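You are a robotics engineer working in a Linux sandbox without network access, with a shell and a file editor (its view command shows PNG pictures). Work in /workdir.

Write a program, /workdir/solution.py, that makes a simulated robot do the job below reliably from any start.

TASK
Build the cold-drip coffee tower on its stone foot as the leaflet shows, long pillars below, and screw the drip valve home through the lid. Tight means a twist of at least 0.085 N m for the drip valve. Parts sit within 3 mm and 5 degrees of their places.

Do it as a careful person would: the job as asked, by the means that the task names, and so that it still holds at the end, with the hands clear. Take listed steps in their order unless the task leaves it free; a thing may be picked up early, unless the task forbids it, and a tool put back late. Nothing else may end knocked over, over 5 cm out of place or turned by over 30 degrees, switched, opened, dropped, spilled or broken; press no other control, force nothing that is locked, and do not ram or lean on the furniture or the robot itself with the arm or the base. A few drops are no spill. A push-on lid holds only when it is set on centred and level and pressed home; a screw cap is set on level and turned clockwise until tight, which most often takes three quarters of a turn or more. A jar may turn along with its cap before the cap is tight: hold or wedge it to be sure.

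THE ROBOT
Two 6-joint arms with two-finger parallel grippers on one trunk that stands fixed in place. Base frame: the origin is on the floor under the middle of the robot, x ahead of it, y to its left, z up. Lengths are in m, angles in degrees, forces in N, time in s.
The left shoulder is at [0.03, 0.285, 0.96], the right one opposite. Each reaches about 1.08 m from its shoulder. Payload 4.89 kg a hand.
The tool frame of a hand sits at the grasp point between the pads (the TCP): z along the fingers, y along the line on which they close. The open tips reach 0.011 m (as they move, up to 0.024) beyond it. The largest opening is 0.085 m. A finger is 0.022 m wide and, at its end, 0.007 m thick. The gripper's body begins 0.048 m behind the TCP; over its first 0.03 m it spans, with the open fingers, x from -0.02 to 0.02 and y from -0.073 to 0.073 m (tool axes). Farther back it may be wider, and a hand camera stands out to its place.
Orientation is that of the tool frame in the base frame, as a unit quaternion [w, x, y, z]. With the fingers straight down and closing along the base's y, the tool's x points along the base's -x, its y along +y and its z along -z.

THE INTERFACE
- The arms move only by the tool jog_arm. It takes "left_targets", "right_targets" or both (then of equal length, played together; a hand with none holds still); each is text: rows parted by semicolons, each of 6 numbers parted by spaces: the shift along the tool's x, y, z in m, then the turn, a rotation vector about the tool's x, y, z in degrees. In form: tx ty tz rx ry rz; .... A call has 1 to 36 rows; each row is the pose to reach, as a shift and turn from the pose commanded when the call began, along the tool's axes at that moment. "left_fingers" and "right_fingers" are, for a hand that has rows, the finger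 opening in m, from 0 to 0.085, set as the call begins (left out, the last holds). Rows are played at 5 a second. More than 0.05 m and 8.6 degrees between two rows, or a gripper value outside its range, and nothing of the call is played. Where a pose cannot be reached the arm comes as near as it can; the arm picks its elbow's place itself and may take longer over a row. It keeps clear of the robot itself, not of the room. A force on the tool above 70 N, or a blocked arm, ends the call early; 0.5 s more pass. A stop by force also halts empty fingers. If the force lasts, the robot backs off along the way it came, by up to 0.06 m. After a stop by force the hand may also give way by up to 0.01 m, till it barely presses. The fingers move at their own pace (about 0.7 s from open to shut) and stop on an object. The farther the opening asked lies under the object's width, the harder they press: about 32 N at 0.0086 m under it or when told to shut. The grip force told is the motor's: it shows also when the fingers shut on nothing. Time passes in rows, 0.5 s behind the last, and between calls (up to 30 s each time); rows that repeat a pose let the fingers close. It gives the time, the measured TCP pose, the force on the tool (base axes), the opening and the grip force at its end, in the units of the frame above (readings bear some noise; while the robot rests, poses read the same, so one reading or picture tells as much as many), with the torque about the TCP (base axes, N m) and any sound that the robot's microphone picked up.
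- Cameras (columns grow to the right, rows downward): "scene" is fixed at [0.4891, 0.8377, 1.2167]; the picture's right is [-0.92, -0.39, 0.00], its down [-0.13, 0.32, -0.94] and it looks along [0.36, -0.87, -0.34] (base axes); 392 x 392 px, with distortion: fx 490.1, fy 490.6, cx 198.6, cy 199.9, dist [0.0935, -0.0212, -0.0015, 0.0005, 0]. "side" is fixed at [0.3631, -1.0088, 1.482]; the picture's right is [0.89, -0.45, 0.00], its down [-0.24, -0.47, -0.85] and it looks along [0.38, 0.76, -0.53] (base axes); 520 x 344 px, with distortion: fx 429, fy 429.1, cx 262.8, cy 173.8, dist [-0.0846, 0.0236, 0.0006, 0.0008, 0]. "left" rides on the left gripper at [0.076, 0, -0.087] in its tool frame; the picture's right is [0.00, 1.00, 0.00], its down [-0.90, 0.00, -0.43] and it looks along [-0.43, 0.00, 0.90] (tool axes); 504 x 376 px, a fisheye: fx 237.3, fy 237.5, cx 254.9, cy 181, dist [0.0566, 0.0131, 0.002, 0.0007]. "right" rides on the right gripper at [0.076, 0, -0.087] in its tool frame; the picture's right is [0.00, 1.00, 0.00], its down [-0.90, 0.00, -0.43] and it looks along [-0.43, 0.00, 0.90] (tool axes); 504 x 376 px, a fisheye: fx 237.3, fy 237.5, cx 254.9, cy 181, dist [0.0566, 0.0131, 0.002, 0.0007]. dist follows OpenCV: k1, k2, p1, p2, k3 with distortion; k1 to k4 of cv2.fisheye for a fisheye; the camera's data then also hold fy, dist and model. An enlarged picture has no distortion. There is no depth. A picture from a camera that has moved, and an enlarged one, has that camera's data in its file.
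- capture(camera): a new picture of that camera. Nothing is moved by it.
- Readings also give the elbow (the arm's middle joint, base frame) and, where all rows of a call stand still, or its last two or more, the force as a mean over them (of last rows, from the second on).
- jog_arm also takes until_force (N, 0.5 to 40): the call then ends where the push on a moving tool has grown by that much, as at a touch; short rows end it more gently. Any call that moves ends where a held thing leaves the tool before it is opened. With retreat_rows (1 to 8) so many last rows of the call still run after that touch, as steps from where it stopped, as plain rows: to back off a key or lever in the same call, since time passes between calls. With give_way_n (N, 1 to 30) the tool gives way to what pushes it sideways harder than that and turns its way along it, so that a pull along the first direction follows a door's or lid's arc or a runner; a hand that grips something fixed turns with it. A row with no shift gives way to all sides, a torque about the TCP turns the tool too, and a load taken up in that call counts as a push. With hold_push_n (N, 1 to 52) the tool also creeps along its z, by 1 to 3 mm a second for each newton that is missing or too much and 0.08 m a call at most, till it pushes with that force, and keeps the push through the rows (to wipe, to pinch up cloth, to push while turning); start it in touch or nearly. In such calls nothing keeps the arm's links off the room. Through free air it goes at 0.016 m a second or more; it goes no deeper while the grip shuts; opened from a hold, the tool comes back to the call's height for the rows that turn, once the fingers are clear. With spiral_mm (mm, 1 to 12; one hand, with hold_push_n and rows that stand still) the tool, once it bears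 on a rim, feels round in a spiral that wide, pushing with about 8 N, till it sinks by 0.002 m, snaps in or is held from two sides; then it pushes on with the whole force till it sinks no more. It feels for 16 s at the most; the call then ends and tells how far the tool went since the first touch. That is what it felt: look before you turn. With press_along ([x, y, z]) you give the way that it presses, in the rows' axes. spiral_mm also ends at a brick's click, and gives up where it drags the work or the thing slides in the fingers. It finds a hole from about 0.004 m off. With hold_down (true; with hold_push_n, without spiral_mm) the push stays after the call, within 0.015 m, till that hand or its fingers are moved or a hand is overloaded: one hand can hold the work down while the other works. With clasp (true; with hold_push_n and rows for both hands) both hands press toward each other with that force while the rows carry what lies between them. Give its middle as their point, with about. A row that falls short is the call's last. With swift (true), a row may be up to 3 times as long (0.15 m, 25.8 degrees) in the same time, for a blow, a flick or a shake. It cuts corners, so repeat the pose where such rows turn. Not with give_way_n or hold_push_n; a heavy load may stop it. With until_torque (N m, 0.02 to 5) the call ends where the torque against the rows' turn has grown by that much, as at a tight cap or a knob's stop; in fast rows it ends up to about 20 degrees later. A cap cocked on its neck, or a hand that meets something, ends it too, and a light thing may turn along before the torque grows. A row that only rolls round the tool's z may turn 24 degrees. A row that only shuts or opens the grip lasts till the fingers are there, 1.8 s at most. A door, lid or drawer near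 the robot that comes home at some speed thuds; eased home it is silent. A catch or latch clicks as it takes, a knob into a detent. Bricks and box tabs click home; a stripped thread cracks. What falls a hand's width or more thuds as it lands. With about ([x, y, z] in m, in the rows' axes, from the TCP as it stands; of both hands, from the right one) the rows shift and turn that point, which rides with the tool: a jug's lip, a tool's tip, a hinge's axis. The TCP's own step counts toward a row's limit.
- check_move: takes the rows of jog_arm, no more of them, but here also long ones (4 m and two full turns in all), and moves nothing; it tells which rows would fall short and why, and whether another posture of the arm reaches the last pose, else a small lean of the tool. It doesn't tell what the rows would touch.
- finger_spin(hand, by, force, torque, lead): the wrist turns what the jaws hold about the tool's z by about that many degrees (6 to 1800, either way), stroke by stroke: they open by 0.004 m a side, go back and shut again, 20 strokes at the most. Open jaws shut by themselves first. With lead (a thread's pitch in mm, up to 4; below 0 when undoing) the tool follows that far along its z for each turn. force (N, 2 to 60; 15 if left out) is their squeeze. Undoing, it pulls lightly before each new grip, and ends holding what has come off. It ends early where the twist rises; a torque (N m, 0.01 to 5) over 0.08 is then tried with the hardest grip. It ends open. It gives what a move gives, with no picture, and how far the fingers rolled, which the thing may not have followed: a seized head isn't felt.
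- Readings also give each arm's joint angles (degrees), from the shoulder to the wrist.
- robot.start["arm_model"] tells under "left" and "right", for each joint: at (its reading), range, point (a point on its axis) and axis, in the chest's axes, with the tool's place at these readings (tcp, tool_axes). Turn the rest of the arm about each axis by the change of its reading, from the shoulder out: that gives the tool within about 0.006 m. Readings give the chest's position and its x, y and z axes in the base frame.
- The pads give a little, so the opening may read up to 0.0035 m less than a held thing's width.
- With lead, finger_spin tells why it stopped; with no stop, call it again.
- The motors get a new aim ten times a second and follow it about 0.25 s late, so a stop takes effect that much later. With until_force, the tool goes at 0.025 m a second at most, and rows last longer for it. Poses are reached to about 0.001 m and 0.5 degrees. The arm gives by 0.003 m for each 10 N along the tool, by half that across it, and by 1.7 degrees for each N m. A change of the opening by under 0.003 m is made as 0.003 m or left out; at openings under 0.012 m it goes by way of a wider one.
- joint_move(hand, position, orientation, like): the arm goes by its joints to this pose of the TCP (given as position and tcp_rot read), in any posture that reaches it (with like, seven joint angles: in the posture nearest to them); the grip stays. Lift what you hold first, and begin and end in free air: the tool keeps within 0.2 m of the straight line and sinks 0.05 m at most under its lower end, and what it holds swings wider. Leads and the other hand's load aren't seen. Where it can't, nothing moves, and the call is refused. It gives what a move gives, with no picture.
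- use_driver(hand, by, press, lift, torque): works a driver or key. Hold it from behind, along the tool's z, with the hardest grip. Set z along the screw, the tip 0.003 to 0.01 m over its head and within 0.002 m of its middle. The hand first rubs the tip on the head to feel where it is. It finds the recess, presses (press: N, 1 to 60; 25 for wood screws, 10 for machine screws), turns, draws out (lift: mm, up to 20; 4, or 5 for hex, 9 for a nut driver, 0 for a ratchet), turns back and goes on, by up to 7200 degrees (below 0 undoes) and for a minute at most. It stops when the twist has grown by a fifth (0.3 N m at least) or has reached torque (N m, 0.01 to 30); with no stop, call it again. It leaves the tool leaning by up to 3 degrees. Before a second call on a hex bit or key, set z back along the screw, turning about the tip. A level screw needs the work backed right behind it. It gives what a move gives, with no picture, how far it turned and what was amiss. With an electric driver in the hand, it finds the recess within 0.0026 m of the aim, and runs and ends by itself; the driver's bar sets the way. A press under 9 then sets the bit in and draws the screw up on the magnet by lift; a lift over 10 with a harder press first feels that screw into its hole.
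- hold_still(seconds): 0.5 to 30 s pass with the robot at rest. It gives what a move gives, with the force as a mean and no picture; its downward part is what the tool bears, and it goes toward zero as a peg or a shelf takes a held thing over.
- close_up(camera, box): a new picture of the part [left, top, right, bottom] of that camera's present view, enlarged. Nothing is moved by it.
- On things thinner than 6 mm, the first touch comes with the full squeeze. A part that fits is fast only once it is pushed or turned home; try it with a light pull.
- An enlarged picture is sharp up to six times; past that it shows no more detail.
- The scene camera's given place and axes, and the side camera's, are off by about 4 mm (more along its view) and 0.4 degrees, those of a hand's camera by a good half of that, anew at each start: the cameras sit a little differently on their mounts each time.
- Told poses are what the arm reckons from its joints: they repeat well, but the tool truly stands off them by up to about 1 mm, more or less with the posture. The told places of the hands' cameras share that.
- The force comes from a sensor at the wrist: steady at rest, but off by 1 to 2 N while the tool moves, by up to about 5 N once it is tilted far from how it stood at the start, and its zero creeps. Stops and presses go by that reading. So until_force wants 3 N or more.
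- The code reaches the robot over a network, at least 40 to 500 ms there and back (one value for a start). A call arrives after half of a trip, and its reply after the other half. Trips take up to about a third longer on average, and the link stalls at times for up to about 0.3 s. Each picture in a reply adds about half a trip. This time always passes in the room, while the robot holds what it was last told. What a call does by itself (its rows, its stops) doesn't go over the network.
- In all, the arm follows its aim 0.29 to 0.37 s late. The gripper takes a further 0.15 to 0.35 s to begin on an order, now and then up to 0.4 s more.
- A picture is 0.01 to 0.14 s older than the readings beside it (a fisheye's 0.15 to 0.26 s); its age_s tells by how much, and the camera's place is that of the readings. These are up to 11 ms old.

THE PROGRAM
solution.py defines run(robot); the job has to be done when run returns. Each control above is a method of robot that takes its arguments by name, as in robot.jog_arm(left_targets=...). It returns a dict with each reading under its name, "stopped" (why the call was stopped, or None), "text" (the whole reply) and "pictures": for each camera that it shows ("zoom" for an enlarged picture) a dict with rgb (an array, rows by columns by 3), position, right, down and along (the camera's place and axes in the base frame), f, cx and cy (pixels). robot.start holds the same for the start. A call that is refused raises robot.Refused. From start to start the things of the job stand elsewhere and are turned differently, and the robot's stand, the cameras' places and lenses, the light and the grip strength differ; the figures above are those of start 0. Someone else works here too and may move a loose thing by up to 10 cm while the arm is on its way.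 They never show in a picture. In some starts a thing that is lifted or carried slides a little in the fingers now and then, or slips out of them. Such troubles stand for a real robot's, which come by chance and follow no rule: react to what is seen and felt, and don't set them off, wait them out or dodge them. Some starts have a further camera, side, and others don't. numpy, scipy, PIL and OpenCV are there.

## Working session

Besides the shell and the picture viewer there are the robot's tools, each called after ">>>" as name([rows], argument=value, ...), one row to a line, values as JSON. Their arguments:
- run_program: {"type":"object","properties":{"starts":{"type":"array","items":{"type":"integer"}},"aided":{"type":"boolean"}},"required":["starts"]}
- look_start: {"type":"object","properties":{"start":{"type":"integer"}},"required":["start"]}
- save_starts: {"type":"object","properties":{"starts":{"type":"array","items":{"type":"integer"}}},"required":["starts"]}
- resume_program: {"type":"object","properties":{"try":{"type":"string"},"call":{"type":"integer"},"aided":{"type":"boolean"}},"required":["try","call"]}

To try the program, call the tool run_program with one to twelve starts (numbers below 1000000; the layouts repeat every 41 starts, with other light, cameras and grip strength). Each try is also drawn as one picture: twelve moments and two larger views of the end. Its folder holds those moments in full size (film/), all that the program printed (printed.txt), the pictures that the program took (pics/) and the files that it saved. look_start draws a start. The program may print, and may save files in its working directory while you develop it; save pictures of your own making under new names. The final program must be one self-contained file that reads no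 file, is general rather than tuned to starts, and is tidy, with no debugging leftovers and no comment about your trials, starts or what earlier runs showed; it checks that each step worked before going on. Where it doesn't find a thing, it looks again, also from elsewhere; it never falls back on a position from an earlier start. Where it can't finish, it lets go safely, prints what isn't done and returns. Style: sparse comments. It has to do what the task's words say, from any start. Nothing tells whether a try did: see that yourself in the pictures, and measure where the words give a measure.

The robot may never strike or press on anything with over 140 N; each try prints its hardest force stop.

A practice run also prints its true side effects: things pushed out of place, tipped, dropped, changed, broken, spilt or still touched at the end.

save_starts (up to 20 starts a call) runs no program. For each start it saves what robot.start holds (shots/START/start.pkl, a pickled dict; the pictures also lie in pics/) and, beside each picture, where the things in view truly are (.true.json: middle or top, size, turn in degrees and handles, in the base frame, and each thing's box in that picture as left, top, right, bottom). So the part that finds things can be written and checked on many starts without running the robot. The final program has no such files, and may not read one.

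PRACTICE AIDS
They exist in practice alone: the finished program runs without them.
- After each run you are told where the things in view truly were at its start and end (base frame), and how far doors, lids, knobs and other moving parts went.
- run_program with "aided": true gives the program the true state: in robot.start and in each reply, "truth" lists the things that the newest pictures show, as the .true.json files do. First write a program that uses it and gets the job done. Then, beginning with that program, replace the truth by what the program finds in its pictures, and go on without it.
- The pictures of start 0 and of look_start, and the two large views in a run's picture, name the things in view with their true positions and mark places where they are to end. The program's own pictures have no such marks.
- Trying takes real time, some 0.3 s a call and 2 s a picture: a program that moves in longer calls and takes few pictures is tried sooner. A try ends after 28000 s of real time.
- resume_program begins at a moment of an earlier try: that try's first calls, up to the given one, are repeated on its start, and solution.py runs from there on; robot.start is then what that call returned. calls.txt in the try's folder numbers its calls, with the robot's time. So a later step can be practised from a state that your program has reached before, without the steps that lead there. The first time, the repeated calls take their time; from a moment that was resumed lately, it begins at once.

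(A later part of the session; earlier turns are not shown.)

View /tmp/a.png

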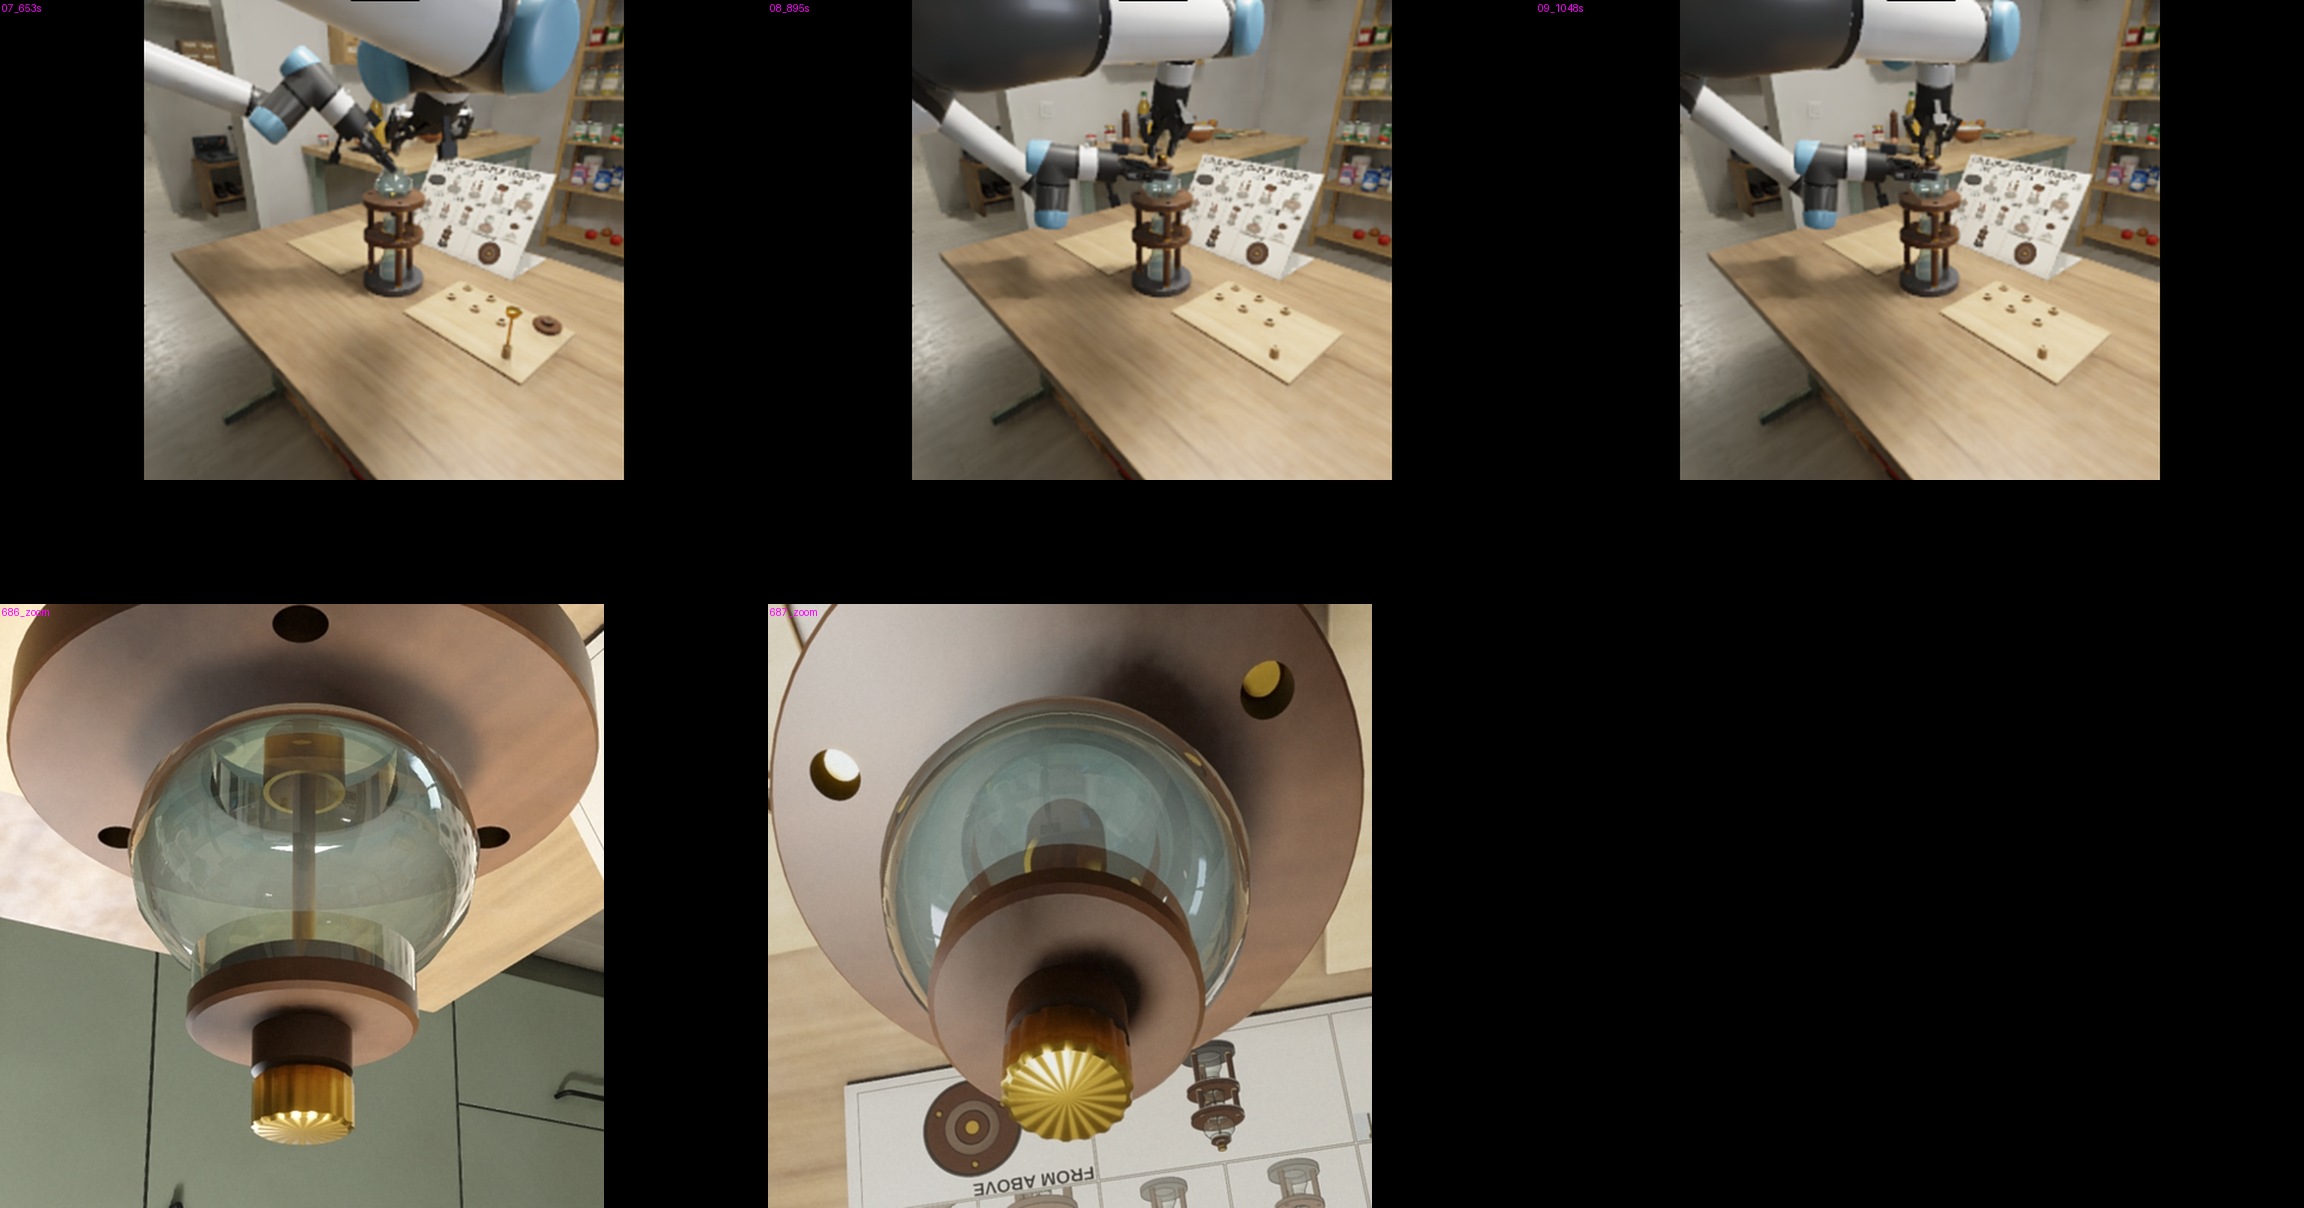

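```bash
cd /workdir; cat mk.sh; wc -l src/*.py dev/*.py; cat src/a_geom.py src/b_vision.py
```

```text
#!/bin/bash
# mk.sh [dev files...] : build solution.py
cd /workdir; cat src/[a-z]_*.py "$@" > solution.py; python3 -c "import solution"
   303 src/a_geom.py
   267 src/b_vision.py
   216 src/c_cell.py
   174 src/d_find.py
   270 src/e_build.py
    92 src/f_valve.py
     4 dev/blob.py
    17 dev/e1.py
     9 dev/e10.py
    11 dev/e11.py
    41 dev/e2.py
    34 dev/e3.py
    50 dev/e4.py
    52 dev/e5.py
    65 dev/e6.py
     9 dev/e7.py
    50 dev/e8.py
    15 dev/e9.py
    78 dev/explib.py
    76 dev/hooks.py
    15 dev/layouts.py
    25 dev/lib.py
     8 dev/r1.py
    12 dev/sheet.py
    16 dev/t1.py
    17 dev/t2.py
    34 dev/t3.py
    25 dev/t4.py
     7 dev/t5.py
    21 dev/v2.py
    21 dev/v3.py
    15 dev/v4.py
    28 dev/x1.py
  2077 total
"""Builds the cold-drip coffee tower, guided by the two hand cameras and the wrist sensors."""
import functools
import itertools
import math

import cv2
import numpy as np
from scipy.sparse.csgraph import dijkstra
from scipy.spatial.transform import Rotation

MM = 0.001
X, Y, UP = np.eye(3)
TABLE, BOARD = 0.740, 0.748
HANDS = ('left', 'right')
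OTHER = {'left': 'right', 'right': 'left'}
SIDE = {'left': 1, 'right': -1}


class Trouble(Exception):
    """A step did not work."""


# ---------------------------------------------------------------- geometry

def norm(v):
    return float(np.linalg.norm(v))


def unit(v):
    return np.asarray(v, float) / (norm(v) + 1e-12)


def spin(vector):
    return Rotation.from_rotvec(vector).as_matrix()


def spin_of(R):
    return Rotation.from_matrix(R).as_rotvec()


def rot(axis, degrees):
    return spin(unit(axis) * math.radians(degrees))


def angle(a, b):
    return math.degrees(math.atan2(norm(np.cross(a, b)), float(np.dot(a, b))))


def swing(a, b):
    """The shortest turn that takes direction a to direction b."""
    axis = np.cross(a, b)
    return rot(axis if norm(axis) > 1e-9 else np.cross(a, X + 2 * Y), angle(a, b))


def heading(v):
    return math.degrees(math.atan2(v[1], v[0]))


def flat(v):
    return np.array([v[0], v[1], 0.0])


def pose(p=(0, 0, 0), R=np.eye(3)):
    T = np.eye(4)
    T[:3, :3], T[:3, 3] = R, p
    return T


def inverse(T):
    return pose(-T[:3, :3].T @ T[:3, 3], T[:3, :3].T)


def apply(T, points):
    return points @ T[:3, :3].T + T[:3, 3]


def shifted(T, by):
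    return pose(T[:3, 3] + by, T[:3, :3])


def turned(T, R, about):
    return pose(about + R @ (T[:3, 3] - about), R @ T[:3, :3])


def apart(A, B):
    """Distance and angle between two poses."""
    return norm(A[:3, 3] - B[:3, 3]), math.degrees(norm(spin_of(B[:3, :3] @ A[:3, :3].T)))


def between(A, B, step, degrees):
    """Evenly spaced poses after A, up to B."""
    far, turn = apart(A, B)
    n = max(1, math.ceil(max(far / step, turn / degrees) - 1e-6))
    vector = spin_of(B[:3, :3] @ A[:3, :3].T)
    return [pose(A[:3, 3] + (B - A)[:3, 3] * k / n, spin(vector * k / n) @ A[:3, :3]) for k in range(1, n + 1)]


def facing(yaw, lean):
    """Tool axes: fingers down, leaning toward the heading yaw, with the camera behind them."""
    return rot(UP, yaw) @ rot(Y, -lean) @ np.diag([-1.0, 1.0, -1.0])


# ---------------------------------------------------------------- the parts

class Shape:
    """A solid of revolution, in mm from the middle of its underside.

    solid: annular slabs (r0, r1, z0, z1), of which the first few are opaque;
    walls: lines of (r, z) that show an outline; rings: circular edges (r, z, weight);
    holes: such edges round each of the three peg holes.
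    """

    def __init__(self, solid, walls, rings, holes=(), opaque=None):
        self.solid = np.array(solid, float) * MM
        self.opaque = self.solid[:opaque]
        self.radius, self.height = self.solid[:, 1].max(), self.solid[:, 3].max()
        self.holed = bool(holes)
        circles = [self.circle(*ring) for ring in rings]
        circles += [self.circle(*ring, centre=offset) for offset in HOLES for ring in holes]
        self.richness = sum(c[:, 6].sum() for c in circles)
        for line in map(np.array, walls):
            circles += [self.circle(*b, 0.8, faces=(b - a, c - b)) for a, b, c in zip(line, line[1:], line[2:])]
        self.rings = np.vstack(circles)
        self.walls = np.vstack([self.wall(*a, *b) for line in walls for a, b in zip(line, line[1:])])
        self.cloud = np.vstack([self.skin(*slab) for slab in self.solid])

    @staticmethod
    def circle(r, z, weight, centre=0.0, faces=((1, 0), (-1, 0))):
        """Rows of point, direction, weight and two normals; it shows where just one of these faces the eye."""
        n = int(np.clip(2.2 * r, 16, 90))
        a = np.arange(n) * 2 * math.pi / n
        c, s, o = np.cos(a), np.sin(a), np.ones(n)
        normals = np.hstack([np.c_[dz * c, dz * s, -dr * o] for dr, dz in faces])
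        return np.c_[np.c_[r * c, r * s, z * o] * MM + centre, -s, c, 0 * o, weight * o, normals]

    @staticmethod
    def wall(r0, z0, r1, z1):
        length = math.hypot(r1 - r0, z1 - z0)
        n = max(2, int(length / 2.5))
        t = (np.arange(n) + 0.5) / n
        slope = np.tile([(r1 - r0) / length, (z1 - z0) / length], (n, 1))
        return np.c_[(r0 + (r1 - r0) * t) * MM, (z0 + (z1 - z0) * t) * MM, slope]

    @staticmethod
    def skin(r0, r1, z0, z1):
        def spaced(a, b, gap):
            return np.linspace(a, b, math.ceil((b - a) / gap) + 1)
        profile = [(r1, z) for z in spaced(z0, z1, 6 * MM)] + [(r, z1) for r in spaced(r0, r1, 9 * MM)[:-1]]
        return np.array([(r * math.cos(a), r * math.sin(a), z) for r, z in profile
                         for a in np.linspace(0, 2 * math.pi, max(6, int(r / MM)), endpoint=False)])

    def distance(self, points):
        r, z = np.hypot(points[:, 0], points[:, 1])[:, None], points[:, 2:]
        r0, r1, z0, z1 = self.solid.T
        dr, dz = np.maximum(np.where(r0 > 0, r0, -1) - r, r - r1), np.maximum(z0 - z, z - z1)
        return (np.hypot(np.maximum(dr, 0), np.maximum(dz, 0)) + np.minimum(np.maximum(dr, dz), 0)).min(1)

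    def hides(self, points, eye, grow):
        """Which of the points the solid hides from the eye, all in its own frame."""
        if not len(self.opaque):
            return np.zeros(len(points), bool)
        r0, r1, z0, z1 = (self.opaque + np.array([-1, 1, -1, 1]) * grow).T
        ray = eye - points
        rise = np.where(np.abs(ray[:, 2:]) < 1e-9, 1e-9, ray[:, 2:])
        ta, tb = (z0 - points[:, 2:]) / rise, (z1 - points[:, 2:]) / rise
        near, far = np.maximum(np.minimum(ta, tb), 0), np.minimum(np.maximum(ta, tb), 1)
        a = (ray[:, :2] ** 2).sum(1)[:, None] + 1e-12
        b = (ray[:, :2] * points[:, :2]).sum(1)[:, None]
        c = (points[:, :2] ** 2).sum(1)[:, None]
        least, first, last = ((a * t + 2 * b) * t + c for t in (np.minimum(np.maximum(-b / a, near), far), near, far))
        return ((near < far) & (least < r1 ** 2) & (np.maximum(first, last) > np.maximum(r0, 0) ** 2)).any(1)

    def edges(self, eye):
        """Points, directions and weights of the edges as seen from the eye."""
        r, z, dr, dz = self.walls.T
        cosine = (r + dr / dz * (eye[2] - z)) / (math.hypot(eye[0], eye[1]) + 1e-9)
        sight = eye - self.rings[:, :3]
        found = [self.rings[(sight * self.rings[:, 7:10]).sum(1) * (sight * self.rings[:, 10:]).sum(1) <= 0, :7]]
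        for sign in (1, -1):
            a = math.atan2(eye[1], eye[0]) + sign * np.arccos(np.clip(cosine, -1, 1))
            c, s = np.cos(a), np.sin(a)
            found.append(np.c_[r * c, r * s, z, dr * c, dr * s, dz, np.ones_like(r)][np.abs(cosine) < 0.97])
        found = np.vstack(found)
        return found[:, :3], found[:, 3:6], found[:, 6]


def pillar(n):
    return Shape([(0, 4.5, 0, n), (0, 6, 1.5, n - 1.5), (0, 9.1, 8.5, n - 8.5)],
                 [[(6, 1.5), (6, 8.5)], [(9.1, 8.5), (9.1, n - 8.5)], [(6, n - 8.5), (6, n - 1.5)]],
                 [(4.5, 0, 1), (6, 1.5, 0.7), (9.2, 8.5, 1), (9.2, 14.5, 1.5),
                  (9.2, n - 14.5, 1.5), (9.2, n - 8.5, 1), (6, n - 1.5, 0.7), (4.5, n, 1)])


PEG = 8.5 * MM
HOLES = [rot(UP, a) @ X * 62 * MM for a in (0, 120, 240)]
SHAPES = {
    'foot': Shape([(0, 82, 0, 20), (37.3, 82, 20, 23), (37.3, 81, 23, 24)], [[(82, 1), (82, 23)]],
                  [(82, 23, 0.8), (82, 1, 0.2), (37.3, 24, 1), (37.2, 20.2, 0.5)],
                  holes=[(6.35, 24, 1.5), (9.5, 24, 1.5)]),
    'shelf': Shape([(28.5, 78, 0, 17), (28.5, 77, 17, 18)], [[(78, 1), (78, 17)]],
                   [(78, 17.1, 0.8), (77, 18, 0.4), (77.8, 0.5, 0.5), (28.5, 18, 1), (28.5, 0, 0.6)],
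                   holes=[(6.4, 18, 2)]),
    'long pillar': pillar(127),
    'short pillar': pillar(92),
    'carafe': Shape([(0, 36, 0, 46), (27, 34, 46, 53), (23, 30, 53, 60), (22, 26, 60, 66), (22, 24.8, 66, 86.3)],
                    [[(33.9, 0), (35.9, 2), (35.9, 44.5), (24.8, 66)], [(24.8, 66), (24.8, 86)]],
                    [(24.8, 86.3, 1), (22, 86.3, 1), (33, 4.7, 0.5)], opaque=0),
    'beaker': Shape([(27.8, 32.4, 36.6, 39.5), (0, 27.8, 0, 4), (25, 27.8, 4, 76.2)],
                    [[(25.8, 0), (27.8, 2), (27.8, 36)], [(27.8, 40), (27.8, 76)]],
                    [(27.8, 76.2, 1), (25, 76.2, 0.8), (32.4, 39.5, 1), (32.4, 36.6, 0.7), (27.8, 39.5, 0.7),
                     (25.1, 4.6, 0.4), (3, 4.8, 0.7)], opaque=1),
    'filter': Shape([(0, 23.5, 0, 3), (0, 2.5, 3, 74), (0, 7.5, 74, 88), (0, 5.5, 88, 90)],
                    [[(2.5, 5), (2.5, 74)], [(7.5, 74), (7.5, 88)]],
                    [(23.5, 3, 1), (23.5, 0, 0.5), (7.5, 74, 1.5), (7.5, 88, 1), (5.5, 90, 0.7)]),
    'globe': Shape([(9, 10.6, 4.6, 20), (0, 27.7, 0, 16), (30, 38, 16, 21), (34, 42, 21, 27), (39, 45, 27, 50),
                    (36, 42, 50, 57), (32, 38, 57, 63), (27, 33, 63, 67), (25.3, 28.2, 67, 82.2)],
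                   [[(25.7, 0), (27.7, 2), (27.7, 15)], [(28.2, 70), (28.2, 82)], [(10.6, 5), (10.6, 20)],
                    [(33, 16), (42, 25), (45.2, 39.5), (42.6, 53.5), (35, 65), (28.2, 70)]],
                   [(28.2, 82.2, 1), (25.3, 82.2, 0.8), (10.6, 20.2, 1.5), (9.2, 20.2, 0.7), (10.6, 4.6, 0.7),
                    (25, 19, 0.6), (25.1, 4.7, 0.3)], opaque=1),
    'lid': Shape([(0, 24.8, 0, 7.5), (0, 29, 7.5, 14), (0, 27.5, 14, 15.5), (5, 12.5, 15.5, 26)],
                 [[(24.8, 2), (24.8, 7.5)], [(29, 7.5), (29, 14)], [(12.5, 15.5), (12.5, 26)]],
                 [(29, 14, 1), (27.5, 15.5, 0.5), (29, 7.6, 0.7), (12.5, 15.5, 1), (12.5, 26, 1), (3.5, 24.2, 1),
                  (5.5, 26.3, 1), (23.5, 0.3, 0.4)]),
    'valve': Shape([(0, 3, 0, 97.3), (0, 12.2, 97.3, 109), (0, 11, 109, 110)],
                   [[(3, 4), (3, 97)], [(12.4, 97.3), (12.4, 109)]],
                   [(12.2, 97.3, 1.5), (12.2, 109, 1), (11, 110, 0.5)]),
}
GLASS = ('carafe', 'beaker', 'globe')


class Part:
    def __init__(self, kind, T, sunk=0.0):
        self.kind, self.shape, self.T = kind, SHAPES[kind], T
        self.sunk = sunk                # height up to which a holder covers it
        self.hand = self.grip = None    # who holds it, and its pose in that tool's frame

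    @property
    def base(self):
        return self.T[:3, 3]

    @property
    def axis(self):
        return self.T[:3, 2]

    @property
    def middle(self):
        return self.at(self.shape.height / 2)

    def at(self, height):
        return self.base + self.axis * height

    def moved(self, T):
        return Part(self.kind, T, self.sunk)


# ---------------------------------------------------------------- the arms

def tip(width):
    """How far the finger tips reach beyond the TCP."""
    return -0.033 + math.sqrt(0.057 ** 2 - (width / 2 - 0.006) ** 2)


@functools.lru_cache(64)
def hand_boxes(width):
    """Middles and half sizes of boxes that hold the hand, in the tool frame; the camera comes last."""
    y, z = width / 2 / MM, tip(width) / MM
    finger = [(-11, 11, y, y + 7.5, z - 37.5, z), (-7.5, 7.5, y + 7, y + 13, z - 45, z - 7),
              (-14, 14, y - 1, y + 30, z - 60, z - 38), (-19, 19, 0, max(y + 28, 50), -72, z - 52)]
    boxes = finger + [(a, b, -d, -c, e, f) for a, b, c, d, e, f in finger]
    boxes += [(-19, 19, -64, 64, -103, -62), (-19, 19, -22, 22, -70, -48), (-54, 36, -30, 30, -200, -88),
              (62, 100, -15, 15, -118, -82)]
    boxes = np.array(boxes, float).reshape(-1, 3, 2) * MM
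    return boxes.mean(2), (boxes[..., 1] - boxes[..., 0]) / 2


JOINT_RANGE = np.array([[-170, -95, 2, -66, 15, -175], [170, 112, 164, 273, 165, 175]])


def shoulder_of(hand):
    return np.array([0.06, 0.42 * SIDE[hand], 0.96])


def posture(hand, T):
    """The arm at a tool pose: (degrees to the nearest joint limit, points from the elbow to the hand)."""
    side, z = -SIDE[hand], T[:3, 2]
    shoulder = shoulder_of(hand)
    wrist = T[:3, 3] - 0.242 * z - shoulder
    pan = math.atan2(wrist[1], wrist[0]) - math.asin(side * 0.134 / max(norm(wrist[:2]), 0.135))
    ahead, across = np.array([math.cos(pan), math.sin(pan), 0]), np.array([-math.sin(pan), math.cos(pan), 0])
    link = unit(np.cross(z, across))
    knuckle = wrist - 0.1 * link
    u, v = knuckle @ ahead, knuckle[2]
    cosine = (u * u + v * v - 0.425 ** 2 - 0.392 ** 2) / (2 * 0.425 * 0.392)
    if abs(cosine) > 1:
        return -1.0, None
    elbow = math.acos(cosine)
    lift = math.atan2(u, v) - math.atan2(0.392 * math.sin(elbow), 0.425 + 0.392 * cosine)
    joints = np.degrees([side * pan, lift, elbow, lift + elbow + math.pi / 2 - math.atan2(link @ ahead, link[2]),
                         math.acos(np.clip(side * z @ across, -1, 1)),
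                         side * math.atan2(np.cross(-link, T[:3, 0]) @ z, -link @ T[:3, 0])])
    chain = [0.425 * (math.sin(lift) * ahead + math.cos(lift) * UP), u * ahead + v * UP, knuckle, wrist, wrist + 0.08 * z]
    return min((joints - JOINT_RANGE[0]).min(), (JOINT_RANGE[1] - joints).min()), shoulder + np.array(chain)


# ---------------------------------------------------------------- seeing

ORIENTATIONS = 12
COLOUR = np.array([[0.577, 0.577, 0.577], [1.4, 0, -1.4], [-0.8, 1.6, -0.8]], np.float32)


def told_pose(picture):
    return pose(picture['position'], np.array([picture[k] for k in ('right', 'down', 'along')]).T)


class View:
    """A picture of a hand camera. mount corrects the camera's place; hands is {hand: (tool pose, opening)}."""

    def __init__(self, picture, hand, mount, hands):
        self.hand, self.hands = hand, hands
        self.told = told_pose(picture)
        self.T = self.told @ mount
        self.focal = np.array([picture['f'], picture.get('fy', picture['f'])])
        self.centre = np.array([picture['cx'], picture['cy']])
        self.lens = picture['dist'] if picture.get('model') == 'fisheye' else None
        self.rgb = np.asarray(picture['rgb'])
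        self.size = np.array(self.rgb.shape[1::-1])
        self.image = cv2.transform(np.log(self.rgb.astype(np.float32) + 25), COLOUR)
        self.maps = {}

    @property
    def eye(self):
        return self.T[:3, 3]

    def project(self, points):
        q = (points - self.eye) @ self.T[:3, :3]
        xy = q[:, :2] / np.maximum(q[:, 2:], 1e-3)
        if self.lens is not None:
            r = np.hypot(xy[:, :1], xy[:, 1:]) + 1e-9
            t = np.arctan(r)
            xy = xy / r * t * np.polyval([*self.lens[::-1], 1], t * t)
        return xy * self.focal + self.centre

    def scale(self, point):
        """Pixels per metre at the point."""
        return self.focal[0] / norm(point - self.eye)

    def shows(self, point):
        pixel = self.project(point[None])[0]
        return norm(point - self.eye) < 0.48 and (pixel > 0).all() and (pixel < self.size).all()

    def behind_hands(self, points):
        hidden = np.zeros(len(points), bool)
        for hand, (T, width) in self.hands.items():
            middle, half = (b[:-1] if hand == self.hand else b for b in hand_boxes(width))
            start = apply(inverse(T), points)[:, None]
            ray = apply(inverse(T), self.eye) - start + 1e-9
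            ta, tb = (middle - half - MM - start) / ray, (middle + half + MM - start) / ray
            hidden |= (np.maximum(np.minimum(ta, tb).max(2), 0) < np.minimum(np.maximum(ta, tb).min(2), 1)).any(1)
        return hidden

    def edges(self, part, scene=(), border=4):
        """The part's visible edge points: places, pixels, pixel normals, pixels per metre of shift, weights."""
        eye = apply(inverse(part.T), self.eye)
        points, along, weight = part.shape.edges(eye)
        keep = ~part.shape.hides(points, eye, -0.35 * MM) & (points[:, 2] >= part.sunk)
        points, along, weight = apply(part.T, points[keep]), along[keep] @ part.T[:3, :3].T, weight[keep]
        pixels = self.project(points)
        keep = (pixels > border).all(1) & (pixels < self.size - 1 - border).all(1)
        if self.lens is not None:
            keep &= np.hypot(*(pixels - self.centre).T) < 1.15 * self.focal[0]
        if keep.any():
            keep &= ~self.behind_hands(points)
            sight = unit(part.middle - self.eye)
            for other in scene:
                bulk = sum(math.hypot(p.shape.radius, p.shape.height / 2) for p in (part, other))
                if other is not part and norm(np.cross(other.middle - self.eye, sight)) < bulk:
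                    back = inverse(other.T)
                    keep &= ~other.shape.hides(apply(back, points), apply(back, self.eye), 0.2 * MM)
        points, along, weight, pixels = points[keep], along[keep], weight[keep], pixels[keep]
        slope = np.stack([self.project(points + 1e-4 * e) - pixels for e in np.eye(3)], 2) / 1e-4
        tangent = np.einsum('nij,nj->ni', slope, along)
        length = np.hypot(*tangent.T) + 1e-9
        weight = weight * np.clip(length / self.scale(part.middle), 0.2, 1)
        return points, pixels, tangent[:, ::-1] * [-1, 1] / length[:, None], slope, weight

    @staticmethod
    def gradients(image, blur):
        """Colour gradients, and the level under which they count as grain."""
        image = cv2.GaussianBlur(image, (0, 0), blur)
        gx, gy = cv2.Sobel(image, -1, 1, 0, scale=1 / 8), cv2.Sobel(image, -1, 0, 1, scale=1 / 8)
        grain = np.percentile((gx ** 2 + gy ** 2).sum(2)[::3, ::3], 35)
        return gx, gy, 5 * grain + (0.012 / blur) ** 2

    def edge_map(self, shrink):
        """Per orientation, how much more edge there is at a pixel than round about it."""
        if shrink not in self.maps:
            image = cv2.resize(self.image, None, fx=1 / shrink, fy=1 / shrink, interpolation=cv2.INTER_AREA)
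            gx, gy, grain = self.gradients(image, 0.7)
            xx, xy, yy = (cv2.GaussianBlur(m.sum(2), (0, 0), 0.6) for m in (gx * gx, gx * gy, gy * gy))
            layers = []
            for a in np.arange(ORIENTATIONS) * math.pi / ORIENTATIONS:
                c, s = math.cos(a), math.sin(a)
                across = c * c * xx + 2 * c * s * xy + s * s * yy
                beside = [cv2.warpAffine(across, np.float32([[1, 0, k * c], [0, 1, k * s]]), across.shape[::-1],
                                         borderMode=cv2.BORDER_REPLICATE) for k in (-1, 1)]
                ridge = across / (across + 6 * (xx + yy - across) + grain) * (across >= np.maximum(*beside))
                ridge = cv2.GaussianBlur(cv2.dilate(ridge, np.ones((3, 3), np.uint8)), (0, 0), 0.8)
                layers.append(ridge - cv2.blur(ridge, (13, 13)))
            self.maps[shrink] = np.array(layers, np.float32)
        return self.maps[shrink]

    def tint(self, points):
        """How much greener than the wood round about the picture is at the points, from 0 to 1."""
        if 'tint' not in self.maps:
            red, green = np.log(self.rgb[..., :2].astype(np.float32) + 25).transpose(2, 0, 1)
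            green = cv2.blur(green - red, (15, 15))
            self.maps['tint'] = np.clip((green - np.median(green)) / 0.12, 0, 1)
        u, v = self.project(points).clip(0, self.size - 1).astype(int).T
        return self.maps['tint'][v, u]

    def crossings(self, pixels, normals, reach):
        """Offsets and strengths of the picture's edges along each normal."""
        if 'fine' not in self.maps:
            self.maps['fine'] = self.gradients(self.image, 0.7 if self.lens is not None else 1.2)
        gx, gy, grain = self.maps['fine']
        steps = np.arange(-reach - 1, reach + 2)
        line = pixels[:, None] + steps[:, None] * normals[:, None]
        tangents = (normals[:, ::-1] * [-1, 1])[:, None]
        gx, gy = (sum(cv2.remap(g, (line + k * tangents).astype(np.float32), None, cv2.INTER_LINEAR)
                      for k in (-1.5, 0, 1.5)) / 3 for g in (gx, gy))
        nx, ny = normals[:, :1, None], normals[:, 1:, None]
        across, along = ((gx * nx + gy * ny) ** 2).sum(2), ((gx * ny - gy * nx) ** 2).sum(2)
        before, here, after = (np.sqrt(a) for a in (across[:, :-2], across[:, 1:-1], across[:, 2:]))
        strength = (across / (across + 6 * along + grain))[:, 1:-1] * ((here > before) & (here >= after))
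        return steps[1:-1] + np.clip((after - before) / (2 * (2 * here - before - after) + 1e-9), -0.5, 0.5), strength


def shift_scores(views, part, shifts, scene=(), grain=1.0 * MM, most=150):
    """How well the part's edges show in the views when it is shifted by each of shifts."""
    total, count = np.zeros(len(shifts)), 0.0
    for view in views:
        _, pixels, normals, slope, weight = view.edges(part, scene)
        if len(pixels) < 8:
            continue
        shrink = max(1, round(view.scale(part.middle) * grain))
        layers = view.edge_map(shrink)
        some = slice(None, None, math.ceil(len(pixels) / most))
        layer = np.rint(np.arctan2(normals[some, 1], normals[some, 0]) / math.pi * ORIENTATIONS).astype(int) % ORIENTATIONS
        at = ((pixels[some, :, None] + 0.5 + slope[some] @ shifts.T) / shrink).astype(int)
        seen = layers[layer[:, None], at[:, 1].clip(0, layers.shape[1] - 1), at[:, 0].clip(0, layers.shape[2] - 1)]
        total += weight[some] @ seen * some.step
        count += weight.sum()
    return total / (count + 0.5 * part.shape.richness)


def lattice(reach, step, rise=0.0):
    def ticks(r):
        return np.arange(-round(r / step), round(r / step) + 1) * step
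    return np.array(list(itertools.product(ticks(reach), ticks(reach), ticks(rise))))


def best_shift(views, part, poses, shifts, scene=(), grain=1.0 * MM):
    """The best score and pose among the poses, each moved by each of shifts."""
    scene = [other for other in scene if other is not part]
    scores = np.array([shift_scores(views, part.moved(T), shifts, scene, grain) for T in poses])
    k, j = np.unravel_index(scores.argmax(), scores.shape)
    return scores[k, j], shifted(poses[k], shifts[j])


def candidates(views, probe, area, scene=(), poses=None, keep=4):
    """The best-scoring places for a part over an area (x0, x1, y0, y1), as (score, pose), best first."""
    shifts, found = lattice(0.024, 0.002), []
    for x, y in itertools.product(np.arange(area[0], area[1] + 0.024, 0.05), np.arange(area[2], area[3] + 0.024, 0.05)):
        near = [view for view in views if view.shows(np.array([x, y, probe.middle[2]]))]
        for T in poses or [probe.T]:
            T = shifted(T, flat([x, y] - probe.moved(T).middle[:2]))
            scores = shift_scores(near, probe.moved(T), shifts, scene)
            if probe.kind in GLASS and near:
                scores += 0.08 * np.mean([view.tint(probe.moved(T).middle + shifts) for view in near], axis=0)
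            for _ in range(2):
                k = scores.argmax()
                found.append((scores[k], shifted(T, shifts[k])))
                scores[np.linalg.norm(shifts - shifts[k], axis=1) < 0.012] = -1
    best = []
    for score, T in sorted(found, key=lambda f: -f[0]):
        part = probe.moved(T)
        if all(norm(part.middle - probe.moved(B).middle) > 0.012 for _, B in best) and not overlaps(part, scene):
            best.append((score, T))
            if len(best) == keep:
                break
    return best


def overlaps(part, scene):
    """Whether the part's place is taken by one of the scene."""
    for other in scene:
        if other is not part and norm(flat(other.middle - part.middle)) < 0.2:
            if norm(flat(other.middle - part.middle)) < 0.9 * max(other.shape.radius, part.shape.radius):
                return True
            if other.shape.distance(apply(inverse(other.T) @ part.T, part.shape.cloud)).min() < -5 * MM:
                return True
    return False


def leanings(part, most, step):
    """Poses of the part resting on an edge of its underside, tipped every way by up to most degrees."""
    poses = [pose(flat(part.middle) + UP * (TABLE + BOARD) / 2, swing(part.axis, UP) @ part.T[:3, :3])]
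    rim = part.shape.solid[part.shape.solid[:, 2] == 0, 1].max()
    for k in range(1, round(most / step) + 1):
        for way in np.arange(6 * k) * 60 / k:
            T = turned(poses[0], rot(rot(UP, way) @ X, k * step), part.moved(poses[0]).middle)
            T[2, 3] = TABLE + 2 * MM + rim * math.sin(math.radians(k * step))
            poses.append(T)
    return poses


def slack(side, up, tilt, yaw=0.1):
    """Spread of a pose about the base's axes, from mm and degrees."""
    return np.array([side * MM, side * MM, up * MM, *np.radians([tilt, tilt, yaw])])


def fit(views, spreads, scene=(), start=1.2 * MM, wobble=0.5 * MM, mounts=False):
    """Moves parts ({part: spread of its pose}) until their edges lie on those of the views.

    Each view may be off by wobble; with mounts, all share an error of the camera's mount, too.
    Returns for each part the share of its edges that were found.
    """
    parts, first = list(spreads), {p: p.T for p in spreads}
    scene = list({*scene, *parts})
    cameras = [view.T for view in views]
    spread = [*spreads.values()] + [np.array([wobble] * 3 + [wobble / 0.4] * 3)] * len(views)
    spread.append(np.array([2.5 * MM] * 3 + [math.radians(0.3)] * 3) * (1 if mounts else 1e-4))
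    prior, state = 1 / np.concatenate(spread) ** 2, np.zeros(6 * len(spread))
    for blur in np.geomspace(start, 0.2 * MM, 4):
        blocks = []
        for (i, part), (j, view) in itertools.product(enumerate(parts), enumerate(views, len(parts))):
            points, pixels, normals, slope, weight = view.edges(part, scene)
            if len(points) < 5:
                continue
            g = np.einsum('ni,nij->nj', normals, slope)
            rows = np.zeros((len(points), len(state)))
            rows[:, 6 * i:6 * i + 6] = np.c_[g, np.cross(points - part.middle, g)]
            rows[:, 6 * j:6 * j + 6] = rows[:, -6:] = -np.c_[g @ view.T[:3, :3], np.cross(points - view.eye, g) @ view.T[:3, :3]]
            scale = view.scale(part.middle)
            sigma = max(0.7, blur * scale)
            blocks.append((part, rows, weight, sigma, scale, *view.crossings(pixels, normals, math.ceil(3 * sigma) + 1)))
        step, found, whole = np.zeros_like(state), {}, {}
        for _ in range(8):
            H, pull = np.diag(prior), -prior * state
            found, whole = dict.fromkeys(parts, 0.0), dict.fromkeys(parts, 10.0)
            for part, rows, weight, sigma, scale, offsets, strength in blocks:
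                likely = strength ** 2 * np.exp(-0.5 * ((offsets - (rows @ step)[:, None]) / sigma) ** 2)
                mass = likely.sum(1)
                trust = weight * mass / (mass + 0.1)
                found[part] += trust.sum()
                whole[part] += weight.sum()
                trust = trust / (4 * (0.4 ** 2 + (0.25 * MM * scale) ** 2))
                H += rows.T @ (rows * trust[:, None])
                pull += rows.T @ (trust * (likely * offsets).sum(1) / (mass + 1e-9))
            step = np.linalg.solve(H, pull)
        state += step
        moves = state.reshape(-1, 6)
        for part, move in zip(parts, moves):
            part.T = shifted(turned(first[part], spin(move[3:]), part.moved(first[part]).middle), move[:3])
        for view, T, move in zip(views, cameras, moves[len(parts):] + moves[-1]):
            view.T = T @ pose(move[:3], spin(move[3:]))
    for view, T in zip(views, cameras):
        view.T = T @ pose(moves[-1, :3], spin(moves[-1, 3:]))
    return {part: found[part] / whole[part] for part in parts}
```

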